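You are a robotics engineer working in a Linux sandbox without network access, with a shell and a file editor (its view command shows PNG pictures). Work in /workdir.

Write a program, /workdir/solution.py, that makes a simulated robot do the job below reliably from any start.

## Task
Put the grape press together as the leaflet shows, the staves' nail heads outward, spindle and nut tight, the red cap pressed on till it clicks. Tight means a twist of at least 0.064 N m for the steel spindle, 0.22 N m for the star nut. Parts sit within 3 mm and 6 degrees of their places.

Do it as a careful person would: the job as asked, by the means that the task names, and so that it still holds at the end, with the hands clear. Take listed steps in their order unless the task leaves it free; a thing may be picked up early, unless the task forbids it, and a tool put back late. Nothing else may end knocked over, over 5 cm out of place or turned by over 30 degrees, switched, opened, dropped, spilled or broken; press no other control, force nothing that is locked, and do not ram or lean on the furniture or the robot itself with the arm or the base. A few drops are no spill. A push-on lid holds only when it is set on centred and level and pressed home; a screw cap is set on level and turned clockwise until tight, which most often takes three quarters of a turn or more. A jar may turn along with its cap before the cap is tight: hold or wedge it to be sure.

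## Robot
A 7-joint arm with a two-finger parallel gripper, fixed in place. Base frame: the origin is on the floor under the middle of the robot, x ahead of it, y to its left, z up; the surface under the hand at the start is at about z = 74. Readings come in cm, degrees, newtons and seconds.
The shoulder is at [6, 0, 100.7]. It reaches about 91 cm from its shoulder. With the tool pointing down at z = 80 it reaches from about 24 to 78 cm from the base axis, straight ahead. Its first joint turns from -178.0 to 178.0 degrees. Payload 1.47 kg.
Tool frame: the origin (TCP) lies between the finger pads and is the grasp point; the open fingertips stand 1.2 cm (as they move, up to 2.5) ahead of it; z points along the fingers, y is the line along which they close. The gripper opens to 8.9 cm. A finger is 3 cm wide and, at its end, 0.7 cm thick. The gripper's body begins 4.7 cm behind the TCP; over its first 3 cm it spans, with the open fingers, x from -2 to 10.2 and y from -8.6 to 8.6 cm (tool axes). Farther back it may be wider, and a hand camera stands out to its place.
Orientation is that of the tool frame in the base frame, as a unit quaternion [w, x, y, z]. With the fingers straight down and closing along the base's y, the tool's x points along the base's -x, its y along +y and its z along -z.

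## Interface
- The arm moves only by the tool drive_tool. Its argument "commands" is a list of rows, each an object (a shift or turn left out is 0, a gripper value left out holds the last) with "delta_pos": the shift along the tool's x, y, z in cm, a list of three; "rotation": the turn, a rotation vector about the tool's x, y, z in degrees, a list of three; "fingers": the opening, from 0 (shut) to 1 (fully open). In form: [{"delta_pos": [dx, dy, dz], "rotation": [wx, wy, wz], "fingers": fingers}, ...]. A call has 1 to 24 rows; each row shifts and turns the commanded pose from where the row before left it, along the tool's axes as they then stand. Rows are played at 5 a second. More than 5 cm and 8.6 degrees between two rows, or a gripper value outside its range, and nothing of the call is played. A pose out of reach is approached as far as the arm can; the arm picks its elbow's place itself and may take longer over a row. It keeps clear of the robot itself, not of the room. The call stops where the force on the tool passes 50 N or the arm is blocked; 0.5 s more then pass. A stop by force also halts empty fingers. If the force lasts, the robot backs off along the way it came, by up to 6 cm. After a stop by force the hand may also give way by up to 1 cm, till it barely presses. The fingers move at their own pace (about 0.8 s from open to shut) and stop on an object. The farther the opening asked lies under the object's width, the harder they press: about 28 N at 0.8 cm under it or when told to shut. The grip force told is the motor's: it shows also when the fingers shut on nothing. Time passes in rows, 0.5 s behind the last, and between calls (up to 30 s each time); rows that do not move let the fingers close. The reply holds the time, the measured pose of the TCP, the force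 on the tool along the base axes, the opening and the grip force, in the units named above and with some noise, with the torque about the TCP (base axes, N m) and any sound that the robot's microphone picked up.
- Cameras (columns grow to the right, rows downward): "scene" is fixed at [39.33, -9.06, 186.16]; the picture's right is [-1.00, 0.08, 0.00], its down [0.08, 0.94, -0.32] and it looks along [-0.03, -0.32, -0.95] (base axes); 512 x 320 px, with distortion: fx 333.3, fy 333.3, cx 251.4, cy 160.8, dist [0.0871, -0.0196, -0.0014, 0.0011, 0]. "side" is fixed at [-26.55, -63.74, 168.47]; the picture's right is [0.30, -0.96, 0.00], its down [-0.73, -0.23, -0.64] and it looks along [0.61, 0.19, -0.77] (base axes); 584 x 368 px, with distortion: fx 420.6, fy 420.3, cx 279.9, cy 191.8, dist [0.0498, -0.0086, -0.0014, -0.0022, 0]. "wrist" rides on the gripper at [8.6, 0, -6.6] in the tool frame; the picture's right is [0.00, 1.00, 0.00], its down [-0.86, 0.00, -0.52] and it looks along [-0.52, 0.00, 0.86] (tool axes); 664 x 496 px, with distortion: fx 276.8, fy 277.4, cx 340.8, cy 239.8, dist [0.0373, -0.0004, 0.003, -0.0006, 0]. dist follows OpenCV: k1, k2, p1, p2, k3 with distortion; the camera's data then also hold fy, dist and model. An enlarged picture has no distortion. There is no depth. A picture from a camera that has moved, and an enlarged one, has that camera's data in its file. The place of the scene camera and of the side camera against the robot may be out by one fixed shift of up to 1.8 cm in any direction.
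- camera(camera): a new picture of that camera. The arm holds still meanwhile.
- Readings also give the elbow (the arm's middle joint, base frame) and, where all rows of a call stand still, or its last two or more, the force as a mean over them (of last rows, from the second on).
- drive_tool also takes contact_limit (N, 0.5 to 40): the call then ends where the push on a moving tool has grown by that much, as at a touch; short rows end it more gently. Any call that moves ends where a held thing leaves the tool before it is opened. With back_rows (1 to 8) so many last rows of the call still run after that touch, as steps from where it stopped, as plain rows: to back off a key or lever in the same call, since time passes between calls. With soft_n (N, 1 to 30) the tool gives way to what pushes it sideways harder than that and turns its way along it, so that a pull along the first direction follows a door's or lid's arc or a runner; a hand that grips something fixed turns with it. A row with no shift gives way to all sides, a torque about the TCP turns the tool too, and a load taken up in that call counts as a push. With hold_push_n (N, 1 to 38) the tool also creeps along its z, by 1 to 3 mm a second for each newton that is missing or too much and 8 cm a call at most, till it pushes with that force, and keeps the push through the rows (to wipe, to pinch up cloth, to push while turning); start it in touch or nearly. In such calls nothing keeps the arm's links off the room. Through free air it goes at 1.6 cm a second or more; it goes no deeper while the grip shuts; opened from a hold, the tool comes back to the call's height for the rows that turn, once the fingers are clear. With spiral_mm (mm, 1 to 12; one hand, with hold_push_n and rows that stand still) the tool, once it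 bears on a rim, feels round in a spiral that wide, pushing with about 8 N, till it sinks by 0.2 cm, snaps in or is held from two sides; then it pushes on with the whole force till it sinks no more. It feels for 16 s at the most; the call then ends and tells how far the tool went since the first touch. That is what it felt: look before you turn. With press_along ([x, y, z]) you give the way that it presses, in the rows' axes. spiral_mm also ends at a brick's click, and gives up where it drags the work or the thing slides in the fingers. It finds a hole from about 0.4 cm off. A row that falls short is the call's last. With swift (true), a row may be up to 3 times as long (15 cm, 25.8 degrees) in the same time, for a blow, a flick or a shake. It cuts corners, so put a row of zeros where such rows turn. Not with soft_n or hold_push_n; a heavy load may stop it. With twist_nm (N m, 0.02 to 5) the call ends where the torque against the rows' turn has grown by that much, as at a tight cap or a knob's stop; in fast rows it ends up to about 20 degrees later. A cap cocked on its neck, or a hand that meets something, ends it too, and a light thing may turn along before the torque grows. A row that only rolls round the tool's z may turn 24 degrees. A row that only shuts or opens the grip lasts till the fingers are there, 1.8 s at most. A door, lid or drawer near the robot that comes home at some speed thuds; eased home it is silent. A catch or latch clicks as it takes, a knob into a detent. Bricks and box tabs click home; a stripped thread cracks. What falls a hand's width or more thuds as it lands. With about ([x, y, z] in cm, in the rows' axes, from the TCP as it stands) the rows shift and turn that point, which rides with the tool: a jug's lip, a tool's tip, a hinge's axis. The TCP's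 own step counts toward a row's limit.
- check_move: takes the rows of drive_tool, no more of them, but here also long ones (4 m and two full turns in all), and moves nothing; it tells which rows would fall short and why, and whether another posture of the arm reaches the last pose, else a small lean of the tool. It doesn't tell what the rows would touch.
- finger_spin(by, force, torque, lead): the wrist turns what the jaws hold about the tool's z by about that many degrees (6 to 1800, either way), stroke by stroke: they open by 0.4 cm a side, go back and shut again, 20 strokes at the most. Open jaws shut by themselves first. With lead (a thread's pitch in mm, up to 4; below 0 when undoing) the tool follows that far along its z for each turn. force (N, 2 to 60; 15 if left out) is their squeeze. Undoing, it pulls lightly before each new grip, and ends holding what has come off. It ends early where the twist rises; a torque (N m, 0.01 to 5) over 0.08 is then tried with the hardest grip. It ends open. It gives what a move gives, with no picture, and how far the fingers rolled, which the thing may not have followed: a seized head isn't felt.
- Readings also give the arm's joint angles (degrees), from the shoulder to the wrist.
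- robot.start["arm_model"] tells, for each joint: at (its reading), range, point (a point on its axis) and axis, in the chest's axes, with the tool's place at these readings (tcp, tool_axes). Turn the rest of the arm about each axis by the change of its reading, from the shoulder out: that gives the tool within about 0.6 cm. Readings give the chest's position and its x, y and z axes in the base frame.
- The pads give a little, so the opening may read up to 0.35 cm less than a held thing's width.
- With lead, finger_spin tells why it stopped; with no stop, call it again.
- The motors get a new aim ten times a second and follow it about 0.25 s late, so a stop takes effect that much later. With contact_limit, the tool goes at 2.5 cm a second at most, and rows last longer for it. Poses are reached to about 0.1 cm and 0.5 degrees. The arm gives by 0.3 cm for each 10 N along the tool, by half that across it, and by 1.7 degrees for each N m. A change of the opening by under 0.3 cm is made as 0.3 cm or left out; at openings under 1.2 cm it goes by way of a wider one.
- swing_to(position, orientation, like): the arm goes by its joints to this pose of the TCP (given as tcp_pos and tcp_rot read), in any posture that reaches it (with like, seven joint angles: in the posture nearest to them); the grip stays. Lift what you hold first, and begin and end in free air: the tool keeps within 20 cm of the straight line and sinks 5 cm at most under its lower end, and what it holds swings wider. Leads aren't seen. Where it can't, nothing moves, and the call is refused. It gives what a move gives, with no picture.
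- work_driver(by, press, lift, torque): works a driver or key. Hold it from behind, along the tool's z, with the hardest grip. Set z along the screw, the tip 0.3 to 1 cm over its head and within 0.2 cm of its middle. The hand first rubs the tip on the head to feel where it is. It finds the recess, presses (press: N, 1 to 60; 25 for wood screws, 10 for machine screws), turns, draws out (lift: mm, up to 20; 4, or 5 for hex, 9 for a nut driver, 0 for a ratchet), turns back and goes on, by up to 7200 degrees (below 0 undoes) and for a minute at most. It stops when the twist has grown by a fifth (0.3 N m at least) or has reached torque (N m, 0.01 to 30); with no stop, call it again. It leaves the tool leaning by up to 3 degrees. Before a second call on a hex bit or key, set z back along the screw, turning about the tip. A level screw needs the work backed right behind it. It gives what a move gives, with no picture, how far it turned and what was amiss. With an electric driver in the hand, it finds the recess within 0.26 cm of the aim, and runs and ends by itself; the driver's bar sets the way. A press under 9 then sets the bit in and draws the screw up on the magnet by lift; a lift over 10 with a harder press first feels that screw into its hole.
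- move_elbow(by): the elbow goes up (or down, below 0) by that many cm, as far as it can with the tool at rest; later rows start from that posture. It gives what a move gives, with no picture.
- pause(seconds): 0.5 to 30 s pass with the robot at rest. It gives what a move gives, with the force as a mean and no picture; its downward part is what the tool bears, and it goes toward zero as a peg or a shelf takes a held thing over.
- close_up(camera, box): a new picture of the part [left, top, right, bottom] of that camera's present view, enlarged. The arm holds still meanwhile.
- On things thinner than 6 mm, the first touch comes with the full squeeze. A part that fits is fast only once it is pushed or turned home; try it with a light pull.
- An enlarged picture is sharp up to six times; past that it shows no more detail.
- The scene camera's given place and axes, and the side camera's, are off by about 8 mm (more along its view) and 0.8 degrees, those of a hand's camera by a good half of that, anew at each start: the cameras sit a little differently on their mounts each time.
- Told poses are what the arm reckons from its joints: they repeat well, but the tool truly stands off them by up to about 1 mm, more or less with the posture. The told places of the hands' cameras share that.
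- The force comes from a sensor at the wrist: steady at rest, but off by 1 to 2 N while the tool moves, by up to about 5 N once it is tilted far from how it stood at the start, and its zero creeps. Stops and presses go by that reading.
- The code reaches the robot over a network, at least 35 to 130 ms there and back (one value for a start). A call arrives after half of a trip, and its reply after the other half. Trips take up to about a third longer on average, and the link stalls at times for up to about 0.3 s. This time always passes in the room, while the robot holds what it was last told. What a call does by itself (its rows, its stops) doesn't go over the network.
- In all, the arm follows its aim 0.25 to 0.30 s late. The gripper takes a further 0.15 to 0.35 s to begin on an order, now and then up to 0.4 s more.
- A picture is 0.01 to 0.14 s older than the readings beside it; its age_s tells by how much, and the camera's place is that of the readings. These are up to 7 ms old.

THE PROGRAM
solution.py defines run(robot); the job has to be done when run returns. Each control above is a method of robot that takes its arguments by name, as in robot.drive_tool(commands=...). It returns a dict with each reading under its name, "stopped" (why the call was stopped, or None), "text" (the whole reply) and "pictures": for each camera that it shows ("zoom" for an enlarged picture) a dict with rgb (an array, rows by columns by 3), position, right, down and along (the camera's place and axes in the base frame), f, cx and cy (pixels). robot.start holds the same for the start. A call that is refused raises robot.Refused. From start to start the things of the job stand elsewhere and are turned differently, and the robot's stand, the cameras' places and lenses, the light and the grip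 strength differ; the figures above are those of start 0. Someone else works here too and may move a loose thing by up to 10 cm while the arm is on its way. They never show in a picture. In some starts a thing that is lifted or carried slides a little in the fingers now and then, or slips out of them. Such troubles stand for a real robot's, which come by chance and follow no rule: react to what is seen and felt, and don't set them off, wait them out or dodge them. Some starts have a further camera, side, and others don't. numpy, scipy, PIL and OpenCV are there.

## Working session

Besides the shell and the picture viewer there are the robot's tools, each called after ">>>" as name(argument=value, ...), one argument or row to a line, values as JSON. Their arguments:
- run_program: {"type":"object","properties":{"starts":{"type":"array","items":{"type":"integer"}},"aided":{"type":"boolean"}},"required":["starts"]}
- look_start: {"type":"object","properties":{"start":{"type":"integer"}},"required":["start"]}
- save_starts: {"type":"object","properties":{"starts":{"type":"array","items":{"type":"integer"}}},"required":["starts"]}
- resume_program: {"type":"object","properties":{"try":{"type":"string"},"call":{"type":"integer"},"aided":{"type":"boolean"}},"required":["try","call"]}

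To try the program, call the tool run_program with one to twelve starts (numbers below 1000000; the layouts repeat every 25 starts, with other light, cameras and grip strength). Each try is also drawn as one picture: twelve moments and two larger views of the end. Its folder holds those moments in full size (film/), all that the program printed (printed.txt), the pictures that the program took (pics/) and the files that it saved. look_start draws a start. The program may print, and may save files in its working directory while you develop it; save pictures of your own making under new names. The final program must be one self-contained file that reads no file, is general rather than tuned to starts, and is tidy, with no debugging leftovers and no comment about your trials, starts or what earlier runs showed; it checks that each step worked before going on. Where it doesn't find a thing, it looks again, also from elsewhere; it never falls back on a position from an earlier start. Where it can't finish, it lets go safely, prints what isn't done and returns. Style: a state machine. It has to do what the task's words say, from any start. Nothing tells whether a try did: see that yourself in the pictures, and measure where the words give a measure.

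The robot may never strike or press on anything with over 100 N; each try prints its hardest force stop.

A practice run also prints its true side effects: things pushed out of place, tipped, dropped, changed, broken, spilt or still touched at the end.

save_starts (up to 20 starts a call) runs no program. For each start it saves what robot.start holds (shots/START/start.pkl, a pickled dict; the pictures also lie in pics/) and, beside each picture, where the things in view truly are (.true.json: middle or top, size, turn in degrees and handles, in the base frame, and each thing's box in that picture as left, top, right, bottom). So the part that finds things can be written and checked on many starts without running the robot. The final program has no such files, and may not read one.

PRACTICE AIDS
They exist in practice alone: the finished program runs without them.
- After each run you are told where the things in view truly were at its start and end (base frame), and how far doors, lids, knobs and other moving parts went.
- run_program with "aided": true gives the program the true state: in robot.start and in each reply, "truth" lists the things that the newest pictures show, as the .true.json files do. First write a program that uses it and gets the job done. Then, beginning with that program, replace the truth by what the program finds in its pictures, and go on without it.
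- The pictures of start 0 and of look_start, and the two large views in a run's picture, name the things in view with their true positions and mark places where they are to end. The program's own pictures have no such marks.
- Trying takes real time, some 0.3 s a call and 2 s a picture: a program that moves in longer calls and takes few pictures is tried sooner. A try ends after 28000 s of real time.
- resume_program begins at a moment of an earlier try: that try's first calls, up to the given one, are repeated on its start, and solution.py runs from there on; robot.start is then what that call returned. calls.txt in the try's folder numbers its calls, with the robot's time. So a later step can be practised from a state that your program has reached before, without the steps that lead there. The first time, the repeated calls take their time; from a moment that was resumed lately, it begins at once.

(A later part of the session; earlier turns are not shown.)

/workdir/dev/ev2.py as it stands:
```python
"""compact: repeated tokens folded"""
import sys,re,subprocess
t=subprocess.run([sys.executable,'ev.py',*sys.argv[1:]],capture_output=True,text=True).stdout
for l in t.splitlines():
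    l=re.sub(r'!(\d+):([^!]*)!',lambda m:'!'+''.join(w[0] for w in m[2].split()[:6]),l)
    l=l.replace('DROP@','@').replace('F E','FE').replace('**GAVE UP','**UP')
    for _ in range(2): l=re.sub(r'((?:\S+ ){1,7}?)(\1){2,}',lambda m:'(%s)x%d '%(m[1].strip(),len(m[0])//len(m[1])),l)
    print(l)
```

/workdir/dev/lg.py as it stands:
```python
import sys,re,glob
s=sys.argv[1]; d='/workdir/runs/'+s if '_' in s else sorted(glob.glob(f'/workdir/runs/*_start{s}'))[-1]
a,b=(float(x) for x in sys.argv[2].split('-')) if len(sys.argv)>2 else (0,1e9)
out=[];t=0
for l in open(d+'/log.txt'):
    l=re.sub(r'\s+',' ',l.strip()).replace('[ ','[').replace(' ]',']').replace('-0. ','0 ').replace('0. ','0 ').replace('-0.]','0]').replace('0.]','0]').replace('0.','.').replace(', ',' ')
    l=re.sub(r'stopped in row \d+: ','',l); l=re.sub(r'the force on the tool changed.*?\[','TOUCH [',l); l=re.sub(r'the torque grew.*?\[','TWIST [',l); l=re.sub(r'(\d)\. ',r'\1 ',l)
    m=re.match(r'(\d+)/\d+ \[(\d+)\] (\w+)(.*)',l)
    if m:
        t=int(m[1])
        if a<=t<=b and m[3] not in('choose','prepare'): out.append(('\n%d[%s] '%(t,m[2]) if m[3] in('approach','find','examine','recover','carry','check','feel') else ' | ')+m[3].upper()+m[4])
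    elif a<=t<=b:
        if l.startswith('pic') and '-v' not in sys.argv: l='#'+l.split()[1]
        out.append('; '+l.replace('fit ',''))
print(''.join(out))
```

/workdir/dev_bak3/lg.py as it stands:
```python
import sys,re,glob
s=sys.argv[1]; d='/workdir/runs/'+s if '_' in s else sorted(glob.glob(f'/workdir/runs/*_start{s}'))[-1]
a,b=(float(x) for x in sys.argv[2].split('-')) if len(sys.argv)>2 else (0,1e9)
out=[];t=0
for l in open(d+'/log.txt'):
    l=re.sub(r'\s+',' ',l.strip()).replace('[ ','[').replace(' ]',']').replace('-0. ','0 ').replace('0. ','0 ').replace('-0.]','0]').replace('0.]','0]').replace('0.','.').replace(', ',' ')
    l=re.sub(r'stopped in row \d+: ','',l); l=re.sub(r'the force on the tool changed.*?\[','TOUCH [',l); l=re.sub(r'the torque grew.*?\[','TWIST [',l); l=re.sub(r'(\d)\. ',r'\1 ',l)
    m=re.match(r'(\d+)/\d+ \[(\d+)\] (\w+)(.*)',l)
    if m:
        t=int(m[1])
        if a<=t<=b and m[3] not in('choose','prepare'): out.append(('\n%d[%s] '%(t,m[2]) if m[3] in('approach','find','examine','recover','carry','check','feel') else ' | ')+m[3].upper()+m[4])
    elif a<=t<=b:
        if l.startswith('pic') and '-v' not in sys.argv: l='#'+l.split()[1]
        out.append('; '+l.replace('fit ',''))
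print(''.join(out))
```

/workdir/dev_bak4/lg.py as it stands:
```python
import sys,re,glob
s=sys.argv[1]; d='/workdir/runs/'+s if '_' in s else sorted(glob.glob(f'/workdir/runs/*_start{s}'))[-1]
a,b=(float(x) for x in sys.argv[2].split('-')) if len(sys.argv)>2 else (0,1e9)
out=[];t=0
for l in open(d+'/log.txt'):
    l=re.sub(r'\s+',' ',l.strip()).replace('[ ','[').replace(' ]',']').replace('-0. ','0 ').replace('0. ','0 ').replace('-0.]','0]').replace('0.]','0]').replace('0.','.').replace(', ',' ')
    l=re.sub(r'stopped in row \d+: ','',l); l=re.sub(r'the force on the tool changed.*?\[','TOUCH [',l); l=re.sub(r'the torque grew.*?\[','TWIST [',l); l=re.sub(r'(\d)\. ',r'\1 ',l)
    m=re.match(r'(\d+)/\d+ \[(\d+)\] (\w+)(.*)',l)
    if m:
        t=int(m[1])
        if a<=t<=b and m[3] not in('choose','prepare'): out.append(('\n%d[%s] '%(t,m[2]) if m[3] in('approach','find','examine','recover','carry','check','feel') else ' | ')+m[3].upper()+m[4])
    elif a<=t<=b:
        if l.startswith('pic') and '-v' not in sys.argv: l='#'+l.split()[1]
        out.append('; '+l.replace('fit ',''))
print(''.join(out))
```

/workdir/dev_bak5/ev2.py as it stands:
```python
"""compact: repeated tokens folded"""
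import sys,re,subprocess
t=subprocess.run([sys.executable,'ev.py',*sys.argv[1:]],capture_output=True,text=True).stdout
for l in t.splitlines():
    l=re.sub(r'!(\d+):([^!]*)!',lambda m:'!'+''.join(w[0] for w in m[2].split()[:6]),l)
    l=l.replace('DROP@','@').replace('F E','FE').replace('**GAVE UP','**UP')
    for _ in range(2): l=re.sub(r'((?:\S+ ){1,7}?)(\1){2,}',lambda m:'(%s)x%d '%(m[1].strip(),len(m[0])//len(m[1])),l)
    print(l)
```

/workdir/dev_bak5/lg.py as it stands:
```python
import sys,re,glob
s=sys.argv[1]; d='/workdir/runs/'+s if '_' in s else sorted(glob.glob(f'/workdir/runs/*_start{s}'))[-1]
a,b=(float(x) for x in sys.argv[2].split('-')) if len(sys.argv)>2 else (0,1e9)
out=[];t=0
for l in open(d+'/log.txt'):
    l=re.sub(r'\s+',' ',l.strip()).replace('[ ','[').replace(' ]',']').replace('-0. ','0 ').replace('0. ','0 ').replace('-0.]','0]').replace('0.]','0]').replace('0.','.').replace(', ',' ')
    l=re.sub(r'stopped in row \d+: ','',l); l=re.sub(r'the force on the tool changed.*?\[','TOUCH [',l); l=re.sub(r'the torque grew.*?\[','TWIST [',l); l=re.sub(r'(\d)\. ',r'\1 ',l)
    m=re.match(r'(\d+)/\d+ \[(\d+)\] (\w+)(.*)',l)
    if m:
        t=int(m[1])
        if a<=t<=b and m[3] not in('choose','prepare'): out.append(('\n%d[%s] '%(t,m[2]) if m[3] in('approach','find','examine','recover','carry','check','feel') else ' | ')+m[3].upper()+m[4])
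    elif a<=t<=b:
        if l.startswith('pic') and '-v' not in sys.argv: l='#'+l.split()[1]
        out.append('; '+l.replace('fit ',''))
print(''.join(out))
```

>>> run_program(
  starts=[150,151,152,153,154,155,156,157,158,159,160,161],
)

```text
start 150: the program ran to its end; ended at 1469 s after 702 calls; force stops 0; side effects: none; picture: runs/032_start150/film.png
truly, at the start (base frame, cm): press pan middle [51.2, -43.7, 78.3], turned -134.0 degrees; oak stave middle [60.5, -13.8, 79.2], turned -135.0 degrees; oak stave middle [64.0, -17.3, 79.2], turned -135.0 degrees; oak stave middle [67.5, -20.9, 79.2], turned -135.0 degrees; oak stave middle [71.1, -24.4, 79.2], turned -135.0 degrees; oak stave middle [74.6, -27.9, 79.2], turned -135.0 degrees; oak stave middle [56.9, -17.3, 79.2], turned -135.0 degrees; oak stave middle [60.5, -20.9, 79.2], turned -135.0 degrees; oak stave middle [64.0, -24.4, 79.2], turned -135.0 degrees; oak stave middle [67.5, -27.9, 79.2], turned -135.0 degrees; oak stave middle [71.1, -31.5, 79.2], turned -135.0 degrees; drain grid middle [33.7, -68.9, 75.7], turned 89.0 degrees; iron hoop middle [42.9, -25.2, 74.7], turned -131.0 degrees; pressing board middle [27.0, -56.5, 78.0], turned -133.0 degrees; pressing board middle [22.4, -81.0, 78.0], turned -168.0 degrees; thrust plate middle [29.1, -39.1, 74.5], turned -119.0 degrees
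truly, at the end (base frame, cm): press pan middle [51.2, -43.7, 78.3], turned -134.0 degrees; oak stave middle [60.5, -13.8, 79.2], turned -135.0 degrees; oak stave middle [64.0, -17.3, 79.2], turned -135.0 degrees; oak stave middle [67.5, -20.9, 79.2], turned -135.0 degrees; oak stave middle [71.1, -24.4, 79.2], turned -135.0 degrees; oak stave middle [74.6, -27.9, 79.2], turned -135.0 degrees; oak stave middle [56.9, -17.3, 79.2], turned -135.0 degrees; oak stave middle [60.5, -20.9, 79.2], turned -135.0 degrees; oak stave middle [64.0, -24.4, 79.2], turned -135.0 degrees; oak stave middle [67.5, -27.9, 79.2], turned -135.0 degrees; oak stave middle [71.1, -31.5, 79.2], turned -135.0 degrees; drain grid middle [54.6, -40.1, 82.7], turned 117.0 degrees; iron hoop middle [42.9, -25.2, 74.7], turned -131.0 degrees; pressing board middle [56.6, -42.1, 86.6], turned -134.0 degrees; pressing board middle [52.7, -38.3, 86.6], turned 46.0 degrees; thrust plate middle [29.1, -39.1, 74.5], turned -119.0 degrees
excess -0.03
Trouble in 'inject': injected
Trouble in 'carry': it slipped out of the fingers
Trouble in 'inject': injected
Trouble in 'inject': injected
Trouble in 'drag': there is no way to get at the spout
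Trouble in 'find': the spout is not to be seen
Trouble in 'drag': there is no way to get at the spout
Trouble in 'find': the spout is not to be seen
Trouble in 'drag': there is no way to get at the spout
Trouble in 'find': the spout is not to be seen
Trouble in 'drag': there is no way to get at the spout
Trouble in 'find': the spout is not to be seen
Trouble in 'drag': there is no way to get at the spout
The press is put together.
done 6 t 1469.0 real 3142

start 151: the program ran to its end; ended at 2579 s after 1025 calls; force stops 0; side effects: none; picture: runs/032_start151/film.png
truly, at the start (base frame, cm): press pan middle [58.0, 45.8, 78.3], turned -50.0 degrees; oak stave middle [20.7, 54.4, 79.2], turned -27.0 degrees; oak stave middle [23.0, 58.8, 79.2], turned -27.0 degrees; oak stave middle [25.3, 63.2, 79.2], turned -27.0 degrees; oak stave middle [27.6, 67.7, 79.2], turned -27.0 degrees; oak stave middle [29.9, 72.1, 79.2], turned -27.0 degrees; oak stave middle [25.1, 52.1, 79.2], turned -27.0 degrees; oak stave middle [27.4, 56.5, 79.2], turned -27.0 degrees; oak stave middle [29.7, 60.9, 79.2], turned -27.0 degrees; oak stave middle [32.0, 65.4, 79.2], turned -27.0 degrees; oak stave middle [34.3, 69.8, 79.2], turned -27.0 degrees; drain grid middle [81.8, 34.7, 75.7], turned -44.0 degrees; iron hoop middle [35.6, 39.4, 74.7], turned -48.0 degrees; pressing board middle [69.9, 19.9, 78.0], turned -34.0 degrees; pressing board middle [88.3, 19.7, 78.0], turned 31.0 degrees; thrust plate middle [49.7, 31.0, 74.5], turned -53.0 degrees
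truly, at the end (base frame, cm): press pan middle [52.9, 40.4, 78.3], turned -49.0 degrees; oak stave middle [20.7, 54.4, 79.2], turned -27.0 degrees; oak stave middle [23.0, 58.8, 79.2], turned -27.0 degrees; oak stave middle [25.3, 63.2, 79.2], turned -27.0 degrees; oak stave middle [27.6, 67.7, 79.2], turned -27.0 degrees; oak stave middle [29.9, 72.1, 79.2], turned -27.0 degrees; oak stave middle [25.1, 52.1, 79.2], turned -27.0 degrees; oak stave middle [27.4, 56.5, 79.2], turned -27.0 degrees; oak stave middle [29.7, 60.9, 79.2], turned -27.0 degrees; oak stave middle [32.0, 65.4, 79.2], turned -27.0 degrees; oak stave middle [34.3, 69.8, 79.2], turned -27.0 degrees; drain grid middle [49.7, 44.2, 82.7], turned -33.0 degrees; iron hoop middle [10.0, 64.2, 74.7], turned -90.0 degrees; pressing board middle [51.8, 46.0, 86.6], turned -49.0 degrees; pressing board middle [47.7, 42.4, 86.6], turned 131.0 degrees; thrust plate middle [70.2, 2.1, 74.5], turned -83.0 degrees
excess -0.03
Trouble in 'inject': injected
Trouble in 'inject': injected
Trouble in 'inject': injected
Trouble in 'drag': there is no way to get at the cap
Trouble in 'drag': there is no way to get at the cap
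Trouble in 'inject': injected
The press is put together.
done 6 t 2579.4 real 4868

start 152: the program ran to its end; ended at 1192 s after 571 calls; force stops 0; side effects: none; picture: runs/032_start152/film.png
truly, at the start (base frame, cm): press pan middle [68.0, 2.5, 78.3], turned -95.0 degrees; oak stave middle [47.5, 29.2, 79.2], turned -80.0 degrees; oak stave middle [52.4, 30.1, 79.2], turned -80.0 degrees; oak stave middle [57.4, 30.9, 79.2], turned -80.0 degrees; oak stave middle [62.3, 31.8, 79.2], turned -80.0 degrees; oak stave middle [67.2, 32.6, 79.2], turned -80.0 degrees; oak stave middle [48.3, 24.3, 79.2], turned -80.0 degrees; oak stave middle [53.3, 25.1, 79.2], turned -80.0 degrees; oak stave middle [58.2, 26.0, 79.2], turned -80.0 degrees; oak stave middle [63.1, 26.8, 79.2], turned -80.0 degrees; oak stave middle [68.1, 27.7, 79.2], turned -80.0 degrees; drain grid middle [72.2, -24.9, 75.7], turned -110.0 degrees; iron hoop middle [47.8, 4.9, 74.7], turned -87.0 degrees; pressing board middle [57.9, -21.1, 78.0], turned -89.0 degrees; pressing board middle [72.4, -41.6, 78.0], turned 128.0 degrees; thrust plate middle [50.4, -29.6, 74.5], turned 13.0 degrees
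truly, at the end (base frame, cm): press pan middle [68.0, 2.5, 78.3], turned -95.0 degrees; oak stave middle [47.5, 29.2, 79.2], turned -80.0 degrees; oak stave middle [52.4, 30.1, 79.2], turned -80.0 degrees; oak stave middle [57.4, 30.9, 79.2], turned -80.0 degrees; oak stave middle [62.3, 31.8, 79.2], turned -80.0 degrees; oak stave middle [67.2, 32.6, 79.2], turned -80.0 degrees; oak stave middle [48.3, 24.3, 79.2], turned -80.0 degrees; oak stave middle [53.3, 25.1, 79.2], turned -80.0 degrees; oak stave middle [58.2, 26.0, 79.2], turned -80.0 degrees; oak stave middle [63.1, 26.8, 79.2], turned -80.0 degrees; oak stave middle [68.1, 27.7, 79.2], turned -80.0 degrees; drain grid middle [68.3, 7.4, 82.7], turned -63.0 degrees; iron hoop middle [47.8, 4.9, 74.7], turned -87.0 degrees; pressing board middle [71.2, 7.1, 86.6], turned -95.0 degrees; pressing board middle [65.6, 7.7, 86.6], turned 85.0 degrees; thrust plate middle [50.4, -29.6, 74.5], turned 13.0 degrees
excess -0.03
Trouble in 'inject': injected
Trouble in 'inject': injected
Trouble in 'inject': injected
Trouble in 'inject': injected
The press is put together.
done 7 t 1192.2 real 2517

start 153: the program ran to its end; ended at 1321 s after 649 calls; force stops 0; side effects: none; picture: runs/032_start153/film.png
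truly, at the start (base frame, cm): press pan middle [49.7, 42.0, 78.3], turned -52.0 degrees; oak stave middle [19.3, 59.1, 79.2], turned -62.0 degrees; oak stave middle [23.7, 61.4, 79.2], turned -62.0 degrees; oak stave middle [28.1, 63.8, 79.2], turned -62.0 degrees; oak stave middle [32.5, 66.1, 79.2], turned -62.0 degrees; oak stave middle [36.9, 68.5, 79.2], turned -62.0 degrees; oak stave middle [21.6, 54.7, 79.2], turned -62.0 degrees; oak stave middle [26.0, 57.0, 79.2], turned -62.0 degrees; oak stave middle [30.4, 59.4, 79.2], turned -62.0 degrees; oak stave middle [34.8, 61.7, 79.2], turned -62.0 degrees; oak stave middle [39.3, 64.1, 79.2], turned -62.0 degrees; drain grid middle [73.5, 26.4, 75.7], turned -58.0 degrees; iron hoop middle [31.2, 30.3, 74.7], turned -37.0 degrees; pressing board middle [68.1, -0.4, 78.0], turned -28.0 degrees; pressing board middle [82.1, 15.0, 78.0], turned -152.0 degrees; thrust plate middle [61.6, 21.3, 74.5], turned 129.0 degrees
truly, at the end (base frame, cm): press pan middle [49.7, 42.0, 78.3], turned -52.0 degrees; oak stave middle [19.3, 59.1, 79.2], turned -62.0 degrees; oak stave middle [23.7, 61.4, 79.2], turned -62.0 degrees; oak stave middle [28.1, 63.8, 79.2], turned -62.0 degrees; oak stave middle [32.5, 66.1, 79.2], turned -62.0 degrees; oak stave middle [36.9, 68.5, 79.2], turned -62.0 degrees; oak stave middle [21.6, 54.7, 79.2], turned -62.0 degrees; oak stave middle [26.0, 57.0, 79.2], turned -62.0 degrees; oak stave middle [30.4, 59.4, 79.2], turned -62.0 degrees; oak stave middle [34.8, 61.7, 79.2], turned -62.0 degrees; oak stave middle [39.3, 64.1, 79.2], turned -62.0 degrees; drain grid middle [46.7, 45.9, 82.7], turned -30.0 degrees; iron hoop middle [31.2, 30.3, 74.7], turned -37.0 degrees; pressing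 board middle [48.9, 47.7, 86.6], turned -52.0 degrees; pressing board middle [44.6, 44.3, 86.6], turned 128.0 degrees; thrust plate middle [61.6, 21.3, 74.5], turned 129.0 degrees
excess 0.02
Trouble in 'inject': injected
Trouble in 'inject': injected
Trouble in 'inject': injected
Trouble in 'inject': injected
The press is put together.
done 7 t 1320.5 real 2720

start 154: the program ran to its end; ended at 792 s after 386 calls; force stops 0; side effects: none; picture: runs/032_start154/film.png
truly, at the start (base frame, cm): press pan middle [57.5, 6.4, 78.3], turned -94.0 degrees; oak stave middle [47.0, 41.0, 79.2], turned -80.0 degrees; oak stave middle [51.9, 41.9, 79.2], turned -80.0 degrees; oak stave middle [56.8, 42.8, 79.2], turned -80.0 degrees; oak stave middle [61.7, 43.7, 79.2], turned -80.0 degrees; oak stave middle [66.7, 44.6, 79.2], turned -80.0 degrees; oak stave middle [47.9, 36.1, 79.2], turned -80.0 degrees; oak stave middle [52.8, 37.0, 79.2], turned -80.0 degrees; oak stave middle [57.7, 37.9, 79.2], turned -80.0 degrees; oak stave middle [62.6, 38.8, 79.2], turned -80.0 degrees; oak stave middle [67.6, 39.7, 79.2], turned -80.0 degrees; drain grid middle [67.6, -23.6, 75.7], turned -87.0 degrees; iron hoop middle [38.2, 17.5, 74.7], turned -86.0 degrees; pressing board middle [54.7, -19.2, 78.0], turned -157.0 degrees; pressing board middle [56.0, -32.8, 78.0], turned -123.0 degrees; thrust plate middle [39.7, -1.6, 74.5], turned -75.0 degrees
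truly, at the end (base frame, cm): press pan middle [57.5, 6.4, 78.3], turned -94.0 degrees; oak stave middle [47.0, 41.0, 79.2], turned -80.0 degrees; oak stave middle [51.9, 41.9, 79.2], turned -80.0 degrees; oak stave middle [56.8, 42.8, 79.2], turned -80.0 degrees; oak stave middle [61.7, 43.7, 79.2], turned -80.0 degrees; oak stave middle [66.7, 44.6, 79.2], turned -80.0 degrees; oak stave middle [47.9, 36.1, 79.2], turned -80.0 degrees; oak stave middle [52.8, 37.0, 79.2], turned -80.0 degrees; oak stave middle [57.7, 37.9, 79.2], turned -80.0 degrees; oak stave middle [62.6, 38.8, 79.2], turned -80.0 degrees; oak stave middle [67.6, 39.7, 79.2], turned -80.0 degrees; drain grid middle [57.9, 11.3, 82.7], turned -41.0 degrees; iron hoop middle [38.2, 17.5, 74.7], turned -86.0 degrees; pressing board middle [60.7, 11.1, 86.6], turned -93.0 degrees; pressing board middle [55.3, 11.5, 86.6], turned 86.0 degrees; thrust plate middle [39.7, -1.6, 74.5], turned -75.0 degrees
excess -0.02
Trouble in 'inject': injected
Trouble in 'inject': injected
Trouble in 'inject': injected
Trouble in 'carry': it found no way there; nothing moved
Trouble in 'recover': it found no way there; nothing moved
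Trouble in 'recover': it found no way there; nothing moved
Trouble in 'recover': it found no way there; nothing moved
Trouble in 'recover': it found no way there; nothing moved
Trouble in 'recover': it found no way there; nothing moved
Trouble in 'recover': it found no way there; nothing moved
Trouble in 'recover': it found no way there; nothing moved
Trouble in 'recover': it found no way there; nothing moved
Trouble in 'recover': it found no way there; nothing moved
Not done: cap, cup, spout
done 4 t 791.8 real 1474

start 155: the program ran to its end; ended at 1231 s after 647 calls; force stops 0; side effects: none; picture: runs/032_start155/film.png
truly, at the start (base frame, cm): press pan middle [46.4, 49.7, 78.3], turned -44.0 degrees; oak stave middle [18.6, 57.7, 79.2], turned -45.0 degrees; oak stave middle [22.2, 61.3, 79.2], turned -45.0 degrees; oak stave middle [25.7, 64.8, 79.2], turned -45.0 degrees; oak stave middle [29.2, 68.4, 79.2], turned -45.0 degrees; oak stave middle [32.8, 71.9, 79.2], turned -45.0 degrees; oak stave middle [22.2, 54.2, 79.2], turned -45.0 degrees; oak stave middle [25.7, 57.7, 79.2], turned -45.0 degrees; oak stave middle [29.2, 61.3, 79.2], turned -45.0 degrees; oak stave middle [32.8, 64.8, 79.2], turned -45.0 degrees; oak stave middle [36.3, 68.4, 79.2], turned -45.0 degrees; drain grid middle [68.2, 30.5, 75.7], turned -111.0 degrees; iron hoop middle [28.7, 39.4, 74.7], turned -37.0 degrees; pressing board middle [61.1, 22.0, 78.0], turned -41.0 degrees; pressing board middle [71.9, 7.7, 78.0], turned -132.0 degrees; thrust plate middle [46.0, 28.3, 74.5], turned -65.0 degrees
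truly, at the end (base frame, cm): press pan middle [44.8, 47.3, 78.3], turned -45.0 degrees; oak stave middle [18.6, 57.7, 79.2], turned -45.0 degrees; oak stave middle [22.2, 61.3, 79.2], turned -45.0 degrees; oak stave middle [25.7, 64.8, 79.2], turned -45.0 degrees; oak stave middle [29.2, 68.4, 79.2], turned -45.0 degrees; oak stave middle [32.8, 71.9, 79.2], turned -45.0 degrees; oak stave middle [22.2, 54.2, 79.2], turned -45.0 degrees; oak stave middle [25.7, 57.7, 79.2], turned -45.0 degrees; oak stave middle [29.2, 61.3, 79.2], turned -45.0 degrees; oak stave middle [32.8, 64.8, 79.2], turned -45.0 degrees; oak stave middle [36.3, 68.4, 79.2], turned -45.0 degrees; drain grid middle [41.2, 50.8, 82.7], turned -85.0 degrees; iron hoop middle [70.0, -4.2, 74.7], turned 120.0 degrees; pressing board middle [39.4, 49.0, 86.6], turned 136.0 degrees; pressing board middle [43.2, 52.8, 86.6], turned -45.0 degrees; thrust plate middle [46.1, 24.1, 74.5], turned -65.0 degrees
excess -0.03
Trouble in 'inject': it slipped out of the fingers
Trouble in 'carry': it slipped out of the fingers
Trouble in 'inject': injected
Trouble in 'inject': injected
Trouble in 'inject': injected
Trouble in 'grasp': the fingers missed the spout
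The press is put together.
done 7 t 1231.2 real 2480

start 156: the program ran to its end; ended at 3388 s after 1365 calls; force stops 0; side effects: none; picture: runs/032_start156/film.png
truly, at the start (base frame, cm): press pan middle [62.1, 0.8, 78.3], turned -87.0 degrees; oak stave middle [44.6, 30.2, 79.2], turned -90.0 degrees; oak stave middle [49.6, 30.2, 79.2], turned -90.0 degrees; oak stave middle [54.6, 30.2, 79.2], turned -90.0 degrees; oak stave middle [59.6, 30.3, 79.2], turned -90.0 degrees; oak stave middle [64.6, 30.3, 79.2], turned -90.0 degrees; oak stave middle [44.7, 25.2, 79.2], turned -90.0 degrees; oak stave middle [49.7, 25.2, 79.2], turned -90.0 degrees; oak stave middle [54.7, 25.2, 79.2], turned -90.0 degrees; oak stave middle [59.7, 25.3, 79.2], turned -90.0 degrees; oak stave middle [64.7, 25.3, 79.2], turned -90.0 degrees; drain grid middle [62.5, -23.9, 75.7], turned 112.0 degrees; iron hoop middle [40.2, 8.0, 74.7], turned -80.0 degrees; pressing board middle [43.8, -26.1, 78.0], turned -177.0 degrees; pressing board middle [59.5, -39.4, 78.0], turned 84.0 degrees; thrust plate middle [44.5, -16.1, 74.5], turned -79.0 degrees
truly, at the end (base frame, cm): press pan middle [62.0, 0.9, 78.3], turned -87.0 degrees; oak stave middle [44.6, 30.2, 79.2], turned -90.0 degrees; oak stave middle [49.6, 30.2, 79.2], turned -90.0 degrees; oak stave middle [54.6, 30.2, 79.2], turned -90.0 degrees; oak stave middle [59.6, 30.3, 79.2], turned -90.0 degrees; oak stave middle [64.6, 30.3, 79.2], turned -90.0 degrees; oak stave middle [44.7, 25.2, 79.2], turned -90.0 degrees; oak stave middle [49.7, 25.2, 79.2], turned -90.0 degrees; oak stave middle [54.7, 25.2, 79.2], turned -90.0 degrees; oak stave middle [59.7, 25.3, 79.2], turned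 -90.0 degrees; oak stave middle [64.7, 25.3, 79.2], turned -90.0 degrees; drain grid middle [61.8, 5.9, 82.7], turned 145.0 degrees; iron hoop middle [40.2, 8.0, 74.7], turned -80.0 degrees; pressing board middle [64.5, 6.0, 86.6], turned -87.0 degrees; pressing board middle [59.2, 5.7, 86.6], turned 93.0 degrees; thrust plate middle [44.5, -16.1, 74.5], turned -79.0 degrees
excess 0.03
Trouble in 'inject': injected
Trouble in 'inject': injected
Trouble in 'inject': injected
Trouble in 'grasp': the fingers missed the cap
Trouble in 'drag': there is no way to get at the cap
Trouble in 'drag': the arm fell short of its aim
Trouble in 'inject': injected
Trouble in 'drag': there is no way to get at the spout
Trouble in 'find': the spout is not to be seen
Trouble in 'drag': there is no way to get at the spout
Trouble in 'drag': there is no way to get at the spout
Trouble in 'find': the spout is not to be seen
The press is put together.
done 7 t 3387.8 real 5672

start 157: the program ran to its end; ended at 2293 s after 850 calls; force stops 0; side effects: bp board0 on the floor; picture: runs/032_start157/film.png
truly, at the start (base frame, cm): press pan middle [60.2, -6.5, 78.3], turned -97.0 degrees; oak stave middle [40.3, 24.1, 79.2], turned -86.0 degrees; oak stave middle [45.3, 24.5, 79.2], turned -86.0 degrees; oak stave middle [50.3, 24.9, 79.2], turned -86.0 degrees; oak stave middle [55.3, 25.3, 79.2], turned -86.0 degrees; oak stave middle [60.3, 25.6, 79.2], turned -86.0 degrees; oak stave middle [40.7, 19.1, 79.2], turned -86.0 degrees; oak stave middle [45.7, 19.5, 79.2], turned -86.0 degrees; oak stave middle [50.7, 19.9, 79.2], turned -86.0 degrees; oak stave middle [55.7, 20.3, 79.2], turned -86.0 degrees; oak stave middle [60.7, 20.6, 79.2], turned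 -86.0 degrees; drain grid middle [59.9, -44.5, 75.7], turned 65.0 degrees; iron hoop middle [35.1, -3.5, 74.7], turned 1.0 degrees; pressing board middle [30.1, -38.2, 78.0], turned 40.0 degrees; pressing board middle [68.7, -31.4, 78.0], turned 23.0 degrees; thrust plate middle [36.1, -16.5, 74.5], turned 2.0 degrees
truly, at the end (base frame, cm): press pan middle [60.2, -6.5, 78.3], turned -97.0 degrees; oak stave middle [40.3, 24.1, 79.2], turned -86.0 degrees; oak stave middle [45.3, 24.5, 79.2], turned -86.0 degrees; oak stave middle [50.3, 24.9, 79.2], turned -86.0 degrees; oak stave middle [55.3, 25.3, 79.2], turned -86.0 degrees; oak stave middle [60.3, 25.6, 79.2], turned -86.0 degrees; oak stave middle [40.7, 19.1, 79.2], turned -86.0 degrees; oak stave middle [45.7, 19.5, 79.2], turned -86.0 degrees; oak stave middle [50.7, 19.9, 79.2], turned -86.0 degrees; oak stave middle [55.7, 20.3, 79.2], turned -86.0 degrees; oak stave middle [60.6, 20.6, 79.2], turned -86.0 degrees; drain grid middle [60.8, -1.7, 82.7], turned 87.0 degrees; iron hoop middle [35.1, -3.5, 74.7], turned 1.0 degrees; pressing board middle [12.8, -27.3, 4.0], turned -166.0 degrees; pressing board middle [63.5, -2.1, 86.6], turned -97.0 degrees; thrust plate middle [36.1, -16.5, 74.5], turned 2.0 degrees
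excess -0.01
Trouble in 'inject': injected
Trouble in 'find': the pressing board is not to be seen
Trouble in 'find': the pressing board is not to be seen
Trouble in 'find': the pressing board is not to be seen
Trouble in 'find': the pressing board is not to be seen
Trouble in 'find': the pressing board is not to be seen
Trouble in 'find': the pressing board is not to be seen
Trouble in 'find': the pressing board is not to be seen
Trouble in 'find': the pressing board is not to be seen
Trouble in 'find': the pressing board is not to be seen
Trouble in 'find': the pressing board is not to be seen
Trouble in 'inject': injected
Trouble in 'inject': injected
The press is put together.
done 6 t 2292.6 real 4529

start 158: the program ran to its end; ended at 2675 s after 1191 calls; force stops 0; side effects: bp cap on the floor; picture: runs/032_start158/film.png
truly, at the start (base frame, cm): press pan middle [68.7, 1.3, 78.3], turned -91.0 degrees; oak stave middle [47.1, 28.5, 79.2], turned -92.0 degrees; oak stave middle [52.1, 28.3, 79.2], turned -92.0 degrees; oak stave middle [57.1, 28.1, 79.2], turned -92.0 degrees; oak stave middle [62.1, 28.0, 79.2], turned -92.0 degrees; oak stave middle [67.1, 27.8, 79.2], turned -92.0 degrees; oak stave middle [46.9, 23.5, 79.2], turned -92.0 degrees; oak stave middle [51.9, 23.3, 79.2], turned -92.0 degrees; oak stave middle [56.9, 23.1, 79.2], turned -92.0 degrees; oak stave middle [61.9, 23.0, 79.2], turned -92.0 degrees; oak stave middle [66.9, 22.8, 79.2], turned -92.0 degrees; drain grid middle [74.6, -34.1, 75.7], turned -86.0 degrees; iron hoop middle [48.5, 8.0, 74.7], turned -83.0 degrees; pressing board middle [49.2, -28.8, 78.0], turned 13.0 degrees; pressing board middle [60.4, -43.4, 78.0], turned 91.0 degrees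; thrust plate middle [53.1, -9.4, 74.5], turned -111.0 degrees
truly, at the end (base frame, cm): press pan middle [68.6, 1.3, 78.3], turned -91.0 degrees; oak stave middle [47.1, 29.2, 79.2], turned -93.0 degrees; oak stave middle [52.1, 29.0, 79.2], turned -93.0 degrees; oak stave middle [57.1, 28.7, 79.2], turned -93.0 degrees; oak stave middle [62.1, 28.4, 79.2], turned -92.0 degrees; oak stave middle [65.5, 34.0, 75.7], turned 175.0 degrees; oak stave middle [46.8, 24.2, 79.2], turned -93.0 degrees; oak stave middle [51.8, 24.0, 79.2], turned -93.0 degrees; oak stave middle [56.8, 23.7, 79.2], turned -93.0 degrees; oak stave middle [63.5, 19.2, 76.5], turned 174.0 degrees; oak stave middle [66.7, 22.1, 79.4], turned -93.0 degrees; drain grid middle [68.8, 6.2, 82.7], turned -58.0 degrees; iron hoop middle [41.9, 12.4, 74.7], turned -73.0 degrees; pressing board middle [71.7, 6.0, 86.6], turned -92.0 degrees; pressing board middle [66.0, 6.2, 86.6], turned 89.0 degrees; thrust plate middle [51.5, -10.5, 74.5], turned -115.0 degrees
excess 0.02
Trouble in 'inject': injected
Trouble in 'inject': injected
Trouble in 'inject': injected
Trouble in 'drag': there is no way to get at the cap
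Trouble in 'drag': there is no way to get at the cap
Trouble in 'drag': there is no way to get at the cap
Trouble in 'grasp': the fingers missed the cap
Trouble in 'drag': there is no way to get at the cap
Trouble in 'find': the cap is not to be seen
Trouble in 'drag': there is no way to get at the cap
Trouble in 'drag': there is no way to get at the cap
Trouble in 'inject': injected
Trouble in 'carry': it slipped out of the fingers
The press is put together.
done 6 t 2674.9 real 4963

start 159: the program ran to its end; ended at 1064 s after 530 calls; force stops 0; side effects: none; picture: runs/032_start159/film.png
truly, at the start (base frame, cm): press pan middle [39.5, 47.7, 78.3], turned -44.0 degrees; oak stave middle [8.6, 60.7, 79.2], turned -47.0 degrees; oak stave middle [12.3, 64.1, 79.2], turned -47.0 degrees; oak stave middle [15.9, 67.5, 79.2], turned -47.0 degrees; oak stave middle [19.6, 71.0, 79.2], turned -47.0 degrees; oak stave middle [23.2, 74.4, 79.2], turned -47.0 degrees; oak stave middle [12.0, 57.1, 79.2], turned -47.0 degrees; oak stave middle [15.7, 60.5, 79.2], turned -47.0 degrees; oak stave middle [19.3, 63.9, 79.2], turned -47.0 degrees; oak stave middle [23.0, 67.3, 79.2], turned -47.0 degrees; oak stave middle [26.6, 70.7, 79.2], turned -47.0 degrees; drain grid middle [65.0, 31.1, 75.7], turned -50.0 degrees; iron hoop middle [21.3, 39.0, 74.7], turned -41.0 degrees; pressing board middle [55.7, 25.5, 78.0], turned -41.0 degrees; pressing board middle [75.1, 20.1, 78.0], turned -1.0 degrees; thrust plate middle [35.1, 20.0, 74.5], turned 166.0 degrees
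truly, at the end (base frame, cm): press pan middle [39.5, 47.7, 78.3], turned -44.0 degrees; oak stave middle [8.6, 60.7, 79.2], turned -47.0 degrees; oak stave middle [12.3, 64.1, 79.2], turned -47.0 degrees; oak stave middle [15.9, 67.5, 79.2], turned -47.0 degrees; oak stave middle [19.6, 71.0, 79.2], turned -47.0 degrees; oak stave middle [23.2, 74.4, 79.2], turned -47.0 degrees; oak stave middle [12.0, 57.1, 79.2], turned -47.0 degrees; oak stave middle [15.7, 60.5, 79.2], turned -47.0 degrees; oak stave middle [19.3, 63.9, 79.2], turned -47.0 degrees; oak stave middle [23.0, 67.3, 79.2], turned -47.0 degrees; oak stave middle [26.6, 70.7, 79.2], turned -47.0 degrees; drain grid middle [36.0, 51.2, 82.7], turned 47.0 degrees; iron hoop middle [21.3, 39.0, 74.7], turned -41.0 degrees; pressing board middle [37.9, 53.2, 86.6], turned -44.0 degrees; pressing board middle [34.1, 49.2, 86.6], turned 136.0 degrees; thrust plate middle [35.1, 20.0, 74.5], turned 166.0 degrees
excess 0.00
Trouble in 'inject': injected
Trouble in 'inject': injected
Trouble in 'inject': injected
Trouble in 'inject': injected
The press is put together.
done 7 t 1063.5 real 2288

start 160: the program ran to its end; ended at 1561 s after 756 calls; force stops 0; side effects: bp spout on the floor; picture: runs/032_start160/film.png
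truly, at the start (base frame, cm): press pan middle [45.0, 54.4, 78.3], turned -41.0 degrees; oak stave middle [13.8, 60.5, 79.2], turned -45.0 degrees; oak stave middle [17.3, 64.0, 79.2], turned -45.0 degrees; oak stave middle [20.8, 67.5, 79.2], turned -45.0 degrees; oak stave middle [24.4, 71.1, 79.2], turned -45.0 degrees; oak stave middle [27.9, 74.6, 79.2], turned -45.0 degrees; oak stave middle [17.3, 56.9, 79.2], turned -45.0 degrees; oak stave middle [20.8, 60.5, 79.2], turned -45.0 degrees; oak stave middle [24.4, 64.0, 79.2], turned -45.0 degrees; oak stave middle [27.9, 67.5, 79.2], turned -45.0 degrees; oak stave middle [31.5, 71.1, 79.2], turned -45.0 degrees; drain grid middle [65.1, 37.5, 75.7], turned -18.0 degrees; iron hoop middle [25.2, 42.9, 74.7], turned -41.0 degrees; pressing board middle [58.4, 25.3, 78.0], turned -176.0 degrees; pressing board middle [71.6, 14.3, 78.0], turned -140.0 degrees; thrust plate middle [40.9, 16.7, 74.5], turned -30.0 degrees
truly, at the end (base frame, cm): press pan middle [42.0, 49.6, 78.3], turned -40.0 degrees; oak stave middle [13.8, 60.5, 79.2], turned -45.0 degrees; oak stave middle [17.3, 64.0, 79.2], turned -45.0 degrees; oak stave middle [20.8, 67.5, 79.2], turned -45.0 degrees; oak stave middle [24.4, 71.1, 79.2], turned -45.0 degrees; oak stave middle [27.9, 74.6, 79.2], turned -45.0 degrees; oak stave middle [17.3, 56.9, 79.2], turned -45.0 degrees; oak stave middle [20.8, 60.5, 79.2], turned -45.0 degrees; oak stave middle [24.4, 64.0, 79.2], turned -45.0 degrees; oak stave middle [27.9, 67.5, 79.2], turned -45.0 degrees; oak stave middle [31.5, 71.1, 79.2], turned -45.0 degrees; drain grid middle [38.2, 52.8, 82.7], turned 5.0 degrees; iron hoop middle [66.1, 2.1, 74.7], turned 180.0 degrees; pressing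 board middle [39.9, 54.9, 86.6], turned -40.0 degrees; pressing board middle [36.6, 50.7, 86.6], turned 140.0 degrees; thrust plate middle [40.9, 16.7, 74.5], turned -30.0 degrees
excess 0.01
Trouble in 'inject': injected
Trouble in 'inject': injected
Trouble in 'inject': injected
Trouble in 'inject': injected
Trouble in 'find': the spout is not to be seen
Trouble in 'find': the spout is not to be seen
Trouble in 'find': the spout is not to be seen
Trouble in 'find': the spout is not to be seen
Trouble in 'find': the spout is not to be seen
Trouble in 'find': the spout is not to be seen
Trouble in 'find': the spout is not to be seen
Trouble in 'find': the spout is not to be seen
The press is put together.
done 6 t 1560.5 real 3420

start 161: the program ran to its end; ended at 1024 s after 511 calls; force stops 0; side effects: none; picture: runs/032_start161/film.png
truly, at the start (base frame, cm): press pan middle [57.5, 33.3, 78.3], turned -43.0 degrees; oak stave middle [27.0, 48.6, 79.2], turned -34.0 degrees; oak stave middle [29.8, 52.8, 79.2], turned -34.0 degrees; oak stave middle [32.6, 56.9, 79.2], turned -34.0 degrees; oak stave middle [35.3, 61.1, 79.2], turned -34.0 degrees; oak stave middle [38.1, 65.2, 79.2], turned -34.0 degrees; oak stave middle [31.1, 45.8, 79.2], turned -34.0 degrees; oak stave middle [33.9, 50.0, 79.2], turned -34.0 degrees; oak stave middle [36.7, 54.1, 79.2], turned -34.0 degrees; oak stave middle [39.5, 58.3, 79.2], turned -34.0 degrees; oak stave middle [42.3, 62.4, 79.2], turned -34.0 degrees; drain grid middle [75.6, 20.6, 75.7], turned -48.0 degrees; iron hoop middle [34.8, 25.2, 74.7], turned -43.0 degrees; pressing board middle [67.5, 11.2, 78.0], turned -54.0 degrees; pressing board middle [84.7, 10.0, 78.0], turned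 71.0 degrees; thrust plate middle [46.7, 15.5, 74.5], turned -87.0 degrees
truly, at the end (base frame, cm): press pan middle [57.5, 33.3, 78.3], turned -43.0 degrees; oak stave middle [27.0, 48.6, 79.2], turned -34.0 degrees; oak stave middle [29.8, 52.8, 79.2], turned -34.0 degrees; oak stave middle [32.6, 56.9, 79.2], turned -34.0 degrees; oak stave middle [35.3, 61.1, 79.2], turned -34.0 degrees; oak stave middle [38.1, 65.2, 79.2], turned -34.0 degrees; oak stave middle [31.1, 45.8, 79.2], turned -34.0 degrees; oak stave middle [33.9, 50.0, 79.2], turned -34.0 degrees; oak stave middle [36.7, 54.1, 79.2], turned -34.0 degrees; oak stave middle [39.5, 58.3, 79.2], turned -34.0 degrees; oak stave middle [42.3, 62.4, 79.2], turned -34.0 degrees; drain grid middle [53.9, 36.6, 82.7], turned -31.0 degrees; iron hoop middle [34.8, 25.2, 74.7], turned -43.0 degrees; pressing board middle [55.8, 38.7, 86.6], turned -42.0 degrees; pressing board middle [52.1, 34.7, 86.6], turned 138.0 degrees; thrust plate middle [46.7, 15.5, 74.5], turned -87.0 degrees
excess -0.02
Trouble in 'inject': it slipped out of the fingers
Trouble in 'inject': injected
Trouble in 'inject': injected
Trouble in 'inject': injected
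The press is put together.
done 7 t 1024.2 real 2150
```

```bash
cd /workdir/dev; python ev2.py 032 | cut -c1-1200; python lg.py 032_start154 640-800 | cut -c1-420
```

```text
150 | spin | grid | boar @266 FE boar>106 !isoof E boar>106 E boar>20 E boar (f)x4 | boar>20 @593 FE D E boar>20 E boar | cap @799 FE cap | cup | E (D !tinwtg F !sintbs FE)x4 D !tinwtg **UP spout** [6] 1469s
151 | hoop>0 plat>0 nut>0 pan>0 spin | grid | boar @365 FE boar | boar>0 @474 FE D E boar | cap @619 (FE D E)x4 FE D !tinwtg (FE)x3 D E (FE)x4 D E (FE)x5 D !tinwtg (FE)x5 D E FE D **UP cap** cup | E spou>22 @2355 FE spou~>67 E spou>22 E spou | [6] 2579s
152 | spin | grid | boar @275 FE boar>20 E boar | boar>0 @450 FE boar~>0 E boar | cap @591 F(E D)x4 E cap>90 E cap | cup | E spou~>22 @1025 FE spou>22 E spou | [7] 1192s
153 | spin | grid | boar @270 FE boar>101 E boar>20 E boar | boar>0 @477 FE boar | cap @569 F(E D)x4 E cap>90 E cap f | cup | E spou @1021 FE spou>180 E spou>89 E spou>0 E spou | [7] 1320s
154 | spin | grid | boar @309 FE boar | boar @403 FE boar>106 E boar>20 E boar | cap @623 FE cap>90 E cap (!ifnwtn)x10 [4] 792s
155 | hoop>0 plat>0 pan>0 spin | grid | boar !isoof F boar !isoof FE boar f f | E boar~>106 @519 FE D E boar~>106 E D E boar>20 E boar | cap @852 FE cap>90 E cap f | cup | E spou @1096 FE spou !fms E spou f | [7] 1231s
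156 | spin | grid | boar FE boar @331 FE boar>106 E boar>20 E boar | boar @559 FE boar>121 E boar>20 E boar | cap @764 FE cap>90 !fmc E (D E FE)x3 D E D !tinwtg FE FE D !afsoia E FE cap | cup | E spou>0 @1633 F(E spou~>180 E D)x9 !tinwtg F !sintbs FE spou~>180 E D !tinwtg FE spou~>180 E D !tinwtg F !sintbs FE spou>89 E spou>0 E spou | [7] 3388s
157 | spin | grid | boar>0 @282 FE F !pbintb FE F boar | E F !pbintb FE (F !pbintb)x8 **UP pressing board** cap @1731 FE cap | cup | E spou>22 @1921 FE spou>156 E spou>89 E spou>67 E spou>0 E spou | [6] 2293s
158 | spin | grid | boar @269 FE boar | boar @367 FE boar>86 E boar>20 E boar | cap @569 FE FE D E FE FE D E FE D !tinwtg FE D !tinwtg FE FE D E FE D !tinwtg FE D E FE D E FE cap>90 !fmc E D !tinwtg (FE)x3 F !cintbs FE D E FE D !tinwtg FE D !tinwtg **UP cap** cup | E spou @2302 FE D E D E FE spou~>67 !isoof FE spou>0 E spou | [6] 2675s
159 | spin | grid | boar @282 FE boar>126 E boar>20 E boar | boar @493 FE boar | cap @592 FE cap>90 E cap | cup | E spou @830 FE spou>89 E spou>0 E spou | [7] 1064s
160 | hoop>0 cap>0 pan>0 spin | grid | boar @358 FE boar>106 E boar>20 E boar | boar @571 FE boar | E cap @698 FE cap>90 E cap | cup | E spou @923 (F !sintbs)x8 **UP spout** [6] 1560s
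161 | spin | grid | boar !isoof FE boar | boar @370 FE boar>20 E boar | cap @521 FE cap | cup | E spou @692 FE spou>180 E spou>89 E spou>0 E spou | [7] 1024s

648[4] EXAMINE; #52; #53; #54; out cap 1.32 [4.3 -8.4 75.1] [.77 -.63 0] 1.12 [4.4 -8.4 75.2] [-.28 .94 .17]
660[4] APPROACH cap w2.2 o3.0 take [-14 35 77 0 0 -65.] leave [-17 56 77 0 0 -7.] -> table90; #55; cap r.25 s.83 [-.05 -.08 0] [-.1 .1 -.1] | GRASP
699[4] CARRY w 2.2 F [-.7 -.2 .4]; #56; cap r.25 s.90 [-.1 -.01 .01] [0 1.2 0] | LOWER; stop TOUCH [6.11 -16.03 77.05] F [-.9 .0 1.4] M [.03 -.1 -.01] w 2.2 | RELEASE [-.07 0 -.07] F [-.9 0 1.4]
710[4] CHECK
711[4] EXAMINE; #57; #58; #59; out cap 1.23 [6.1 -16.1 75.2] [-.99 .08 -.07] 1.04 [6.4 -16.1 75.2] [-.94 .35 .07]
724[4] APPROACH cap w2.2 o3.8 take [-17 56 77 46 6 -8.] leave [13 51 96 38 -11 -163.] -> pan; #60; cap r.25 s.68 [-.08 0 0] [0 -.1 0] | GRASP
752[4] CARRY w 2.2 F [-.9 0 .8]; TROUBLE it found no way there; nothing moved
766[4] RECOVER; TROUBLE it found no way there; nothing moved
766[4] RECOVER; TROUBLE it found no way there; nothing moved
766[4] RECOVER; TROUBLE it found no way there; nothing moved
766[4] RECOVER; TROUBLE it found no way there; nothing moved
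766[4] RECOVER; TROUBLE it found no way there; nothing moved
766[4] RECOVER; TROUBLE it found no way there; nothing moved
766[4] RECOVER; TROUBLE it found no way there; nothing moved
766[4] RECOVER; TROUBLE it found no way there; nothing moved
766[4] RECOVER; TROUBLE it found no way there; nothing moved | LET_GO; stop TOUCH [55.67 11.52 96.82] F [1.7 -1.1 2.1] M [.01 -.06 -.02] w 2.2 | PARK | REPORT
```

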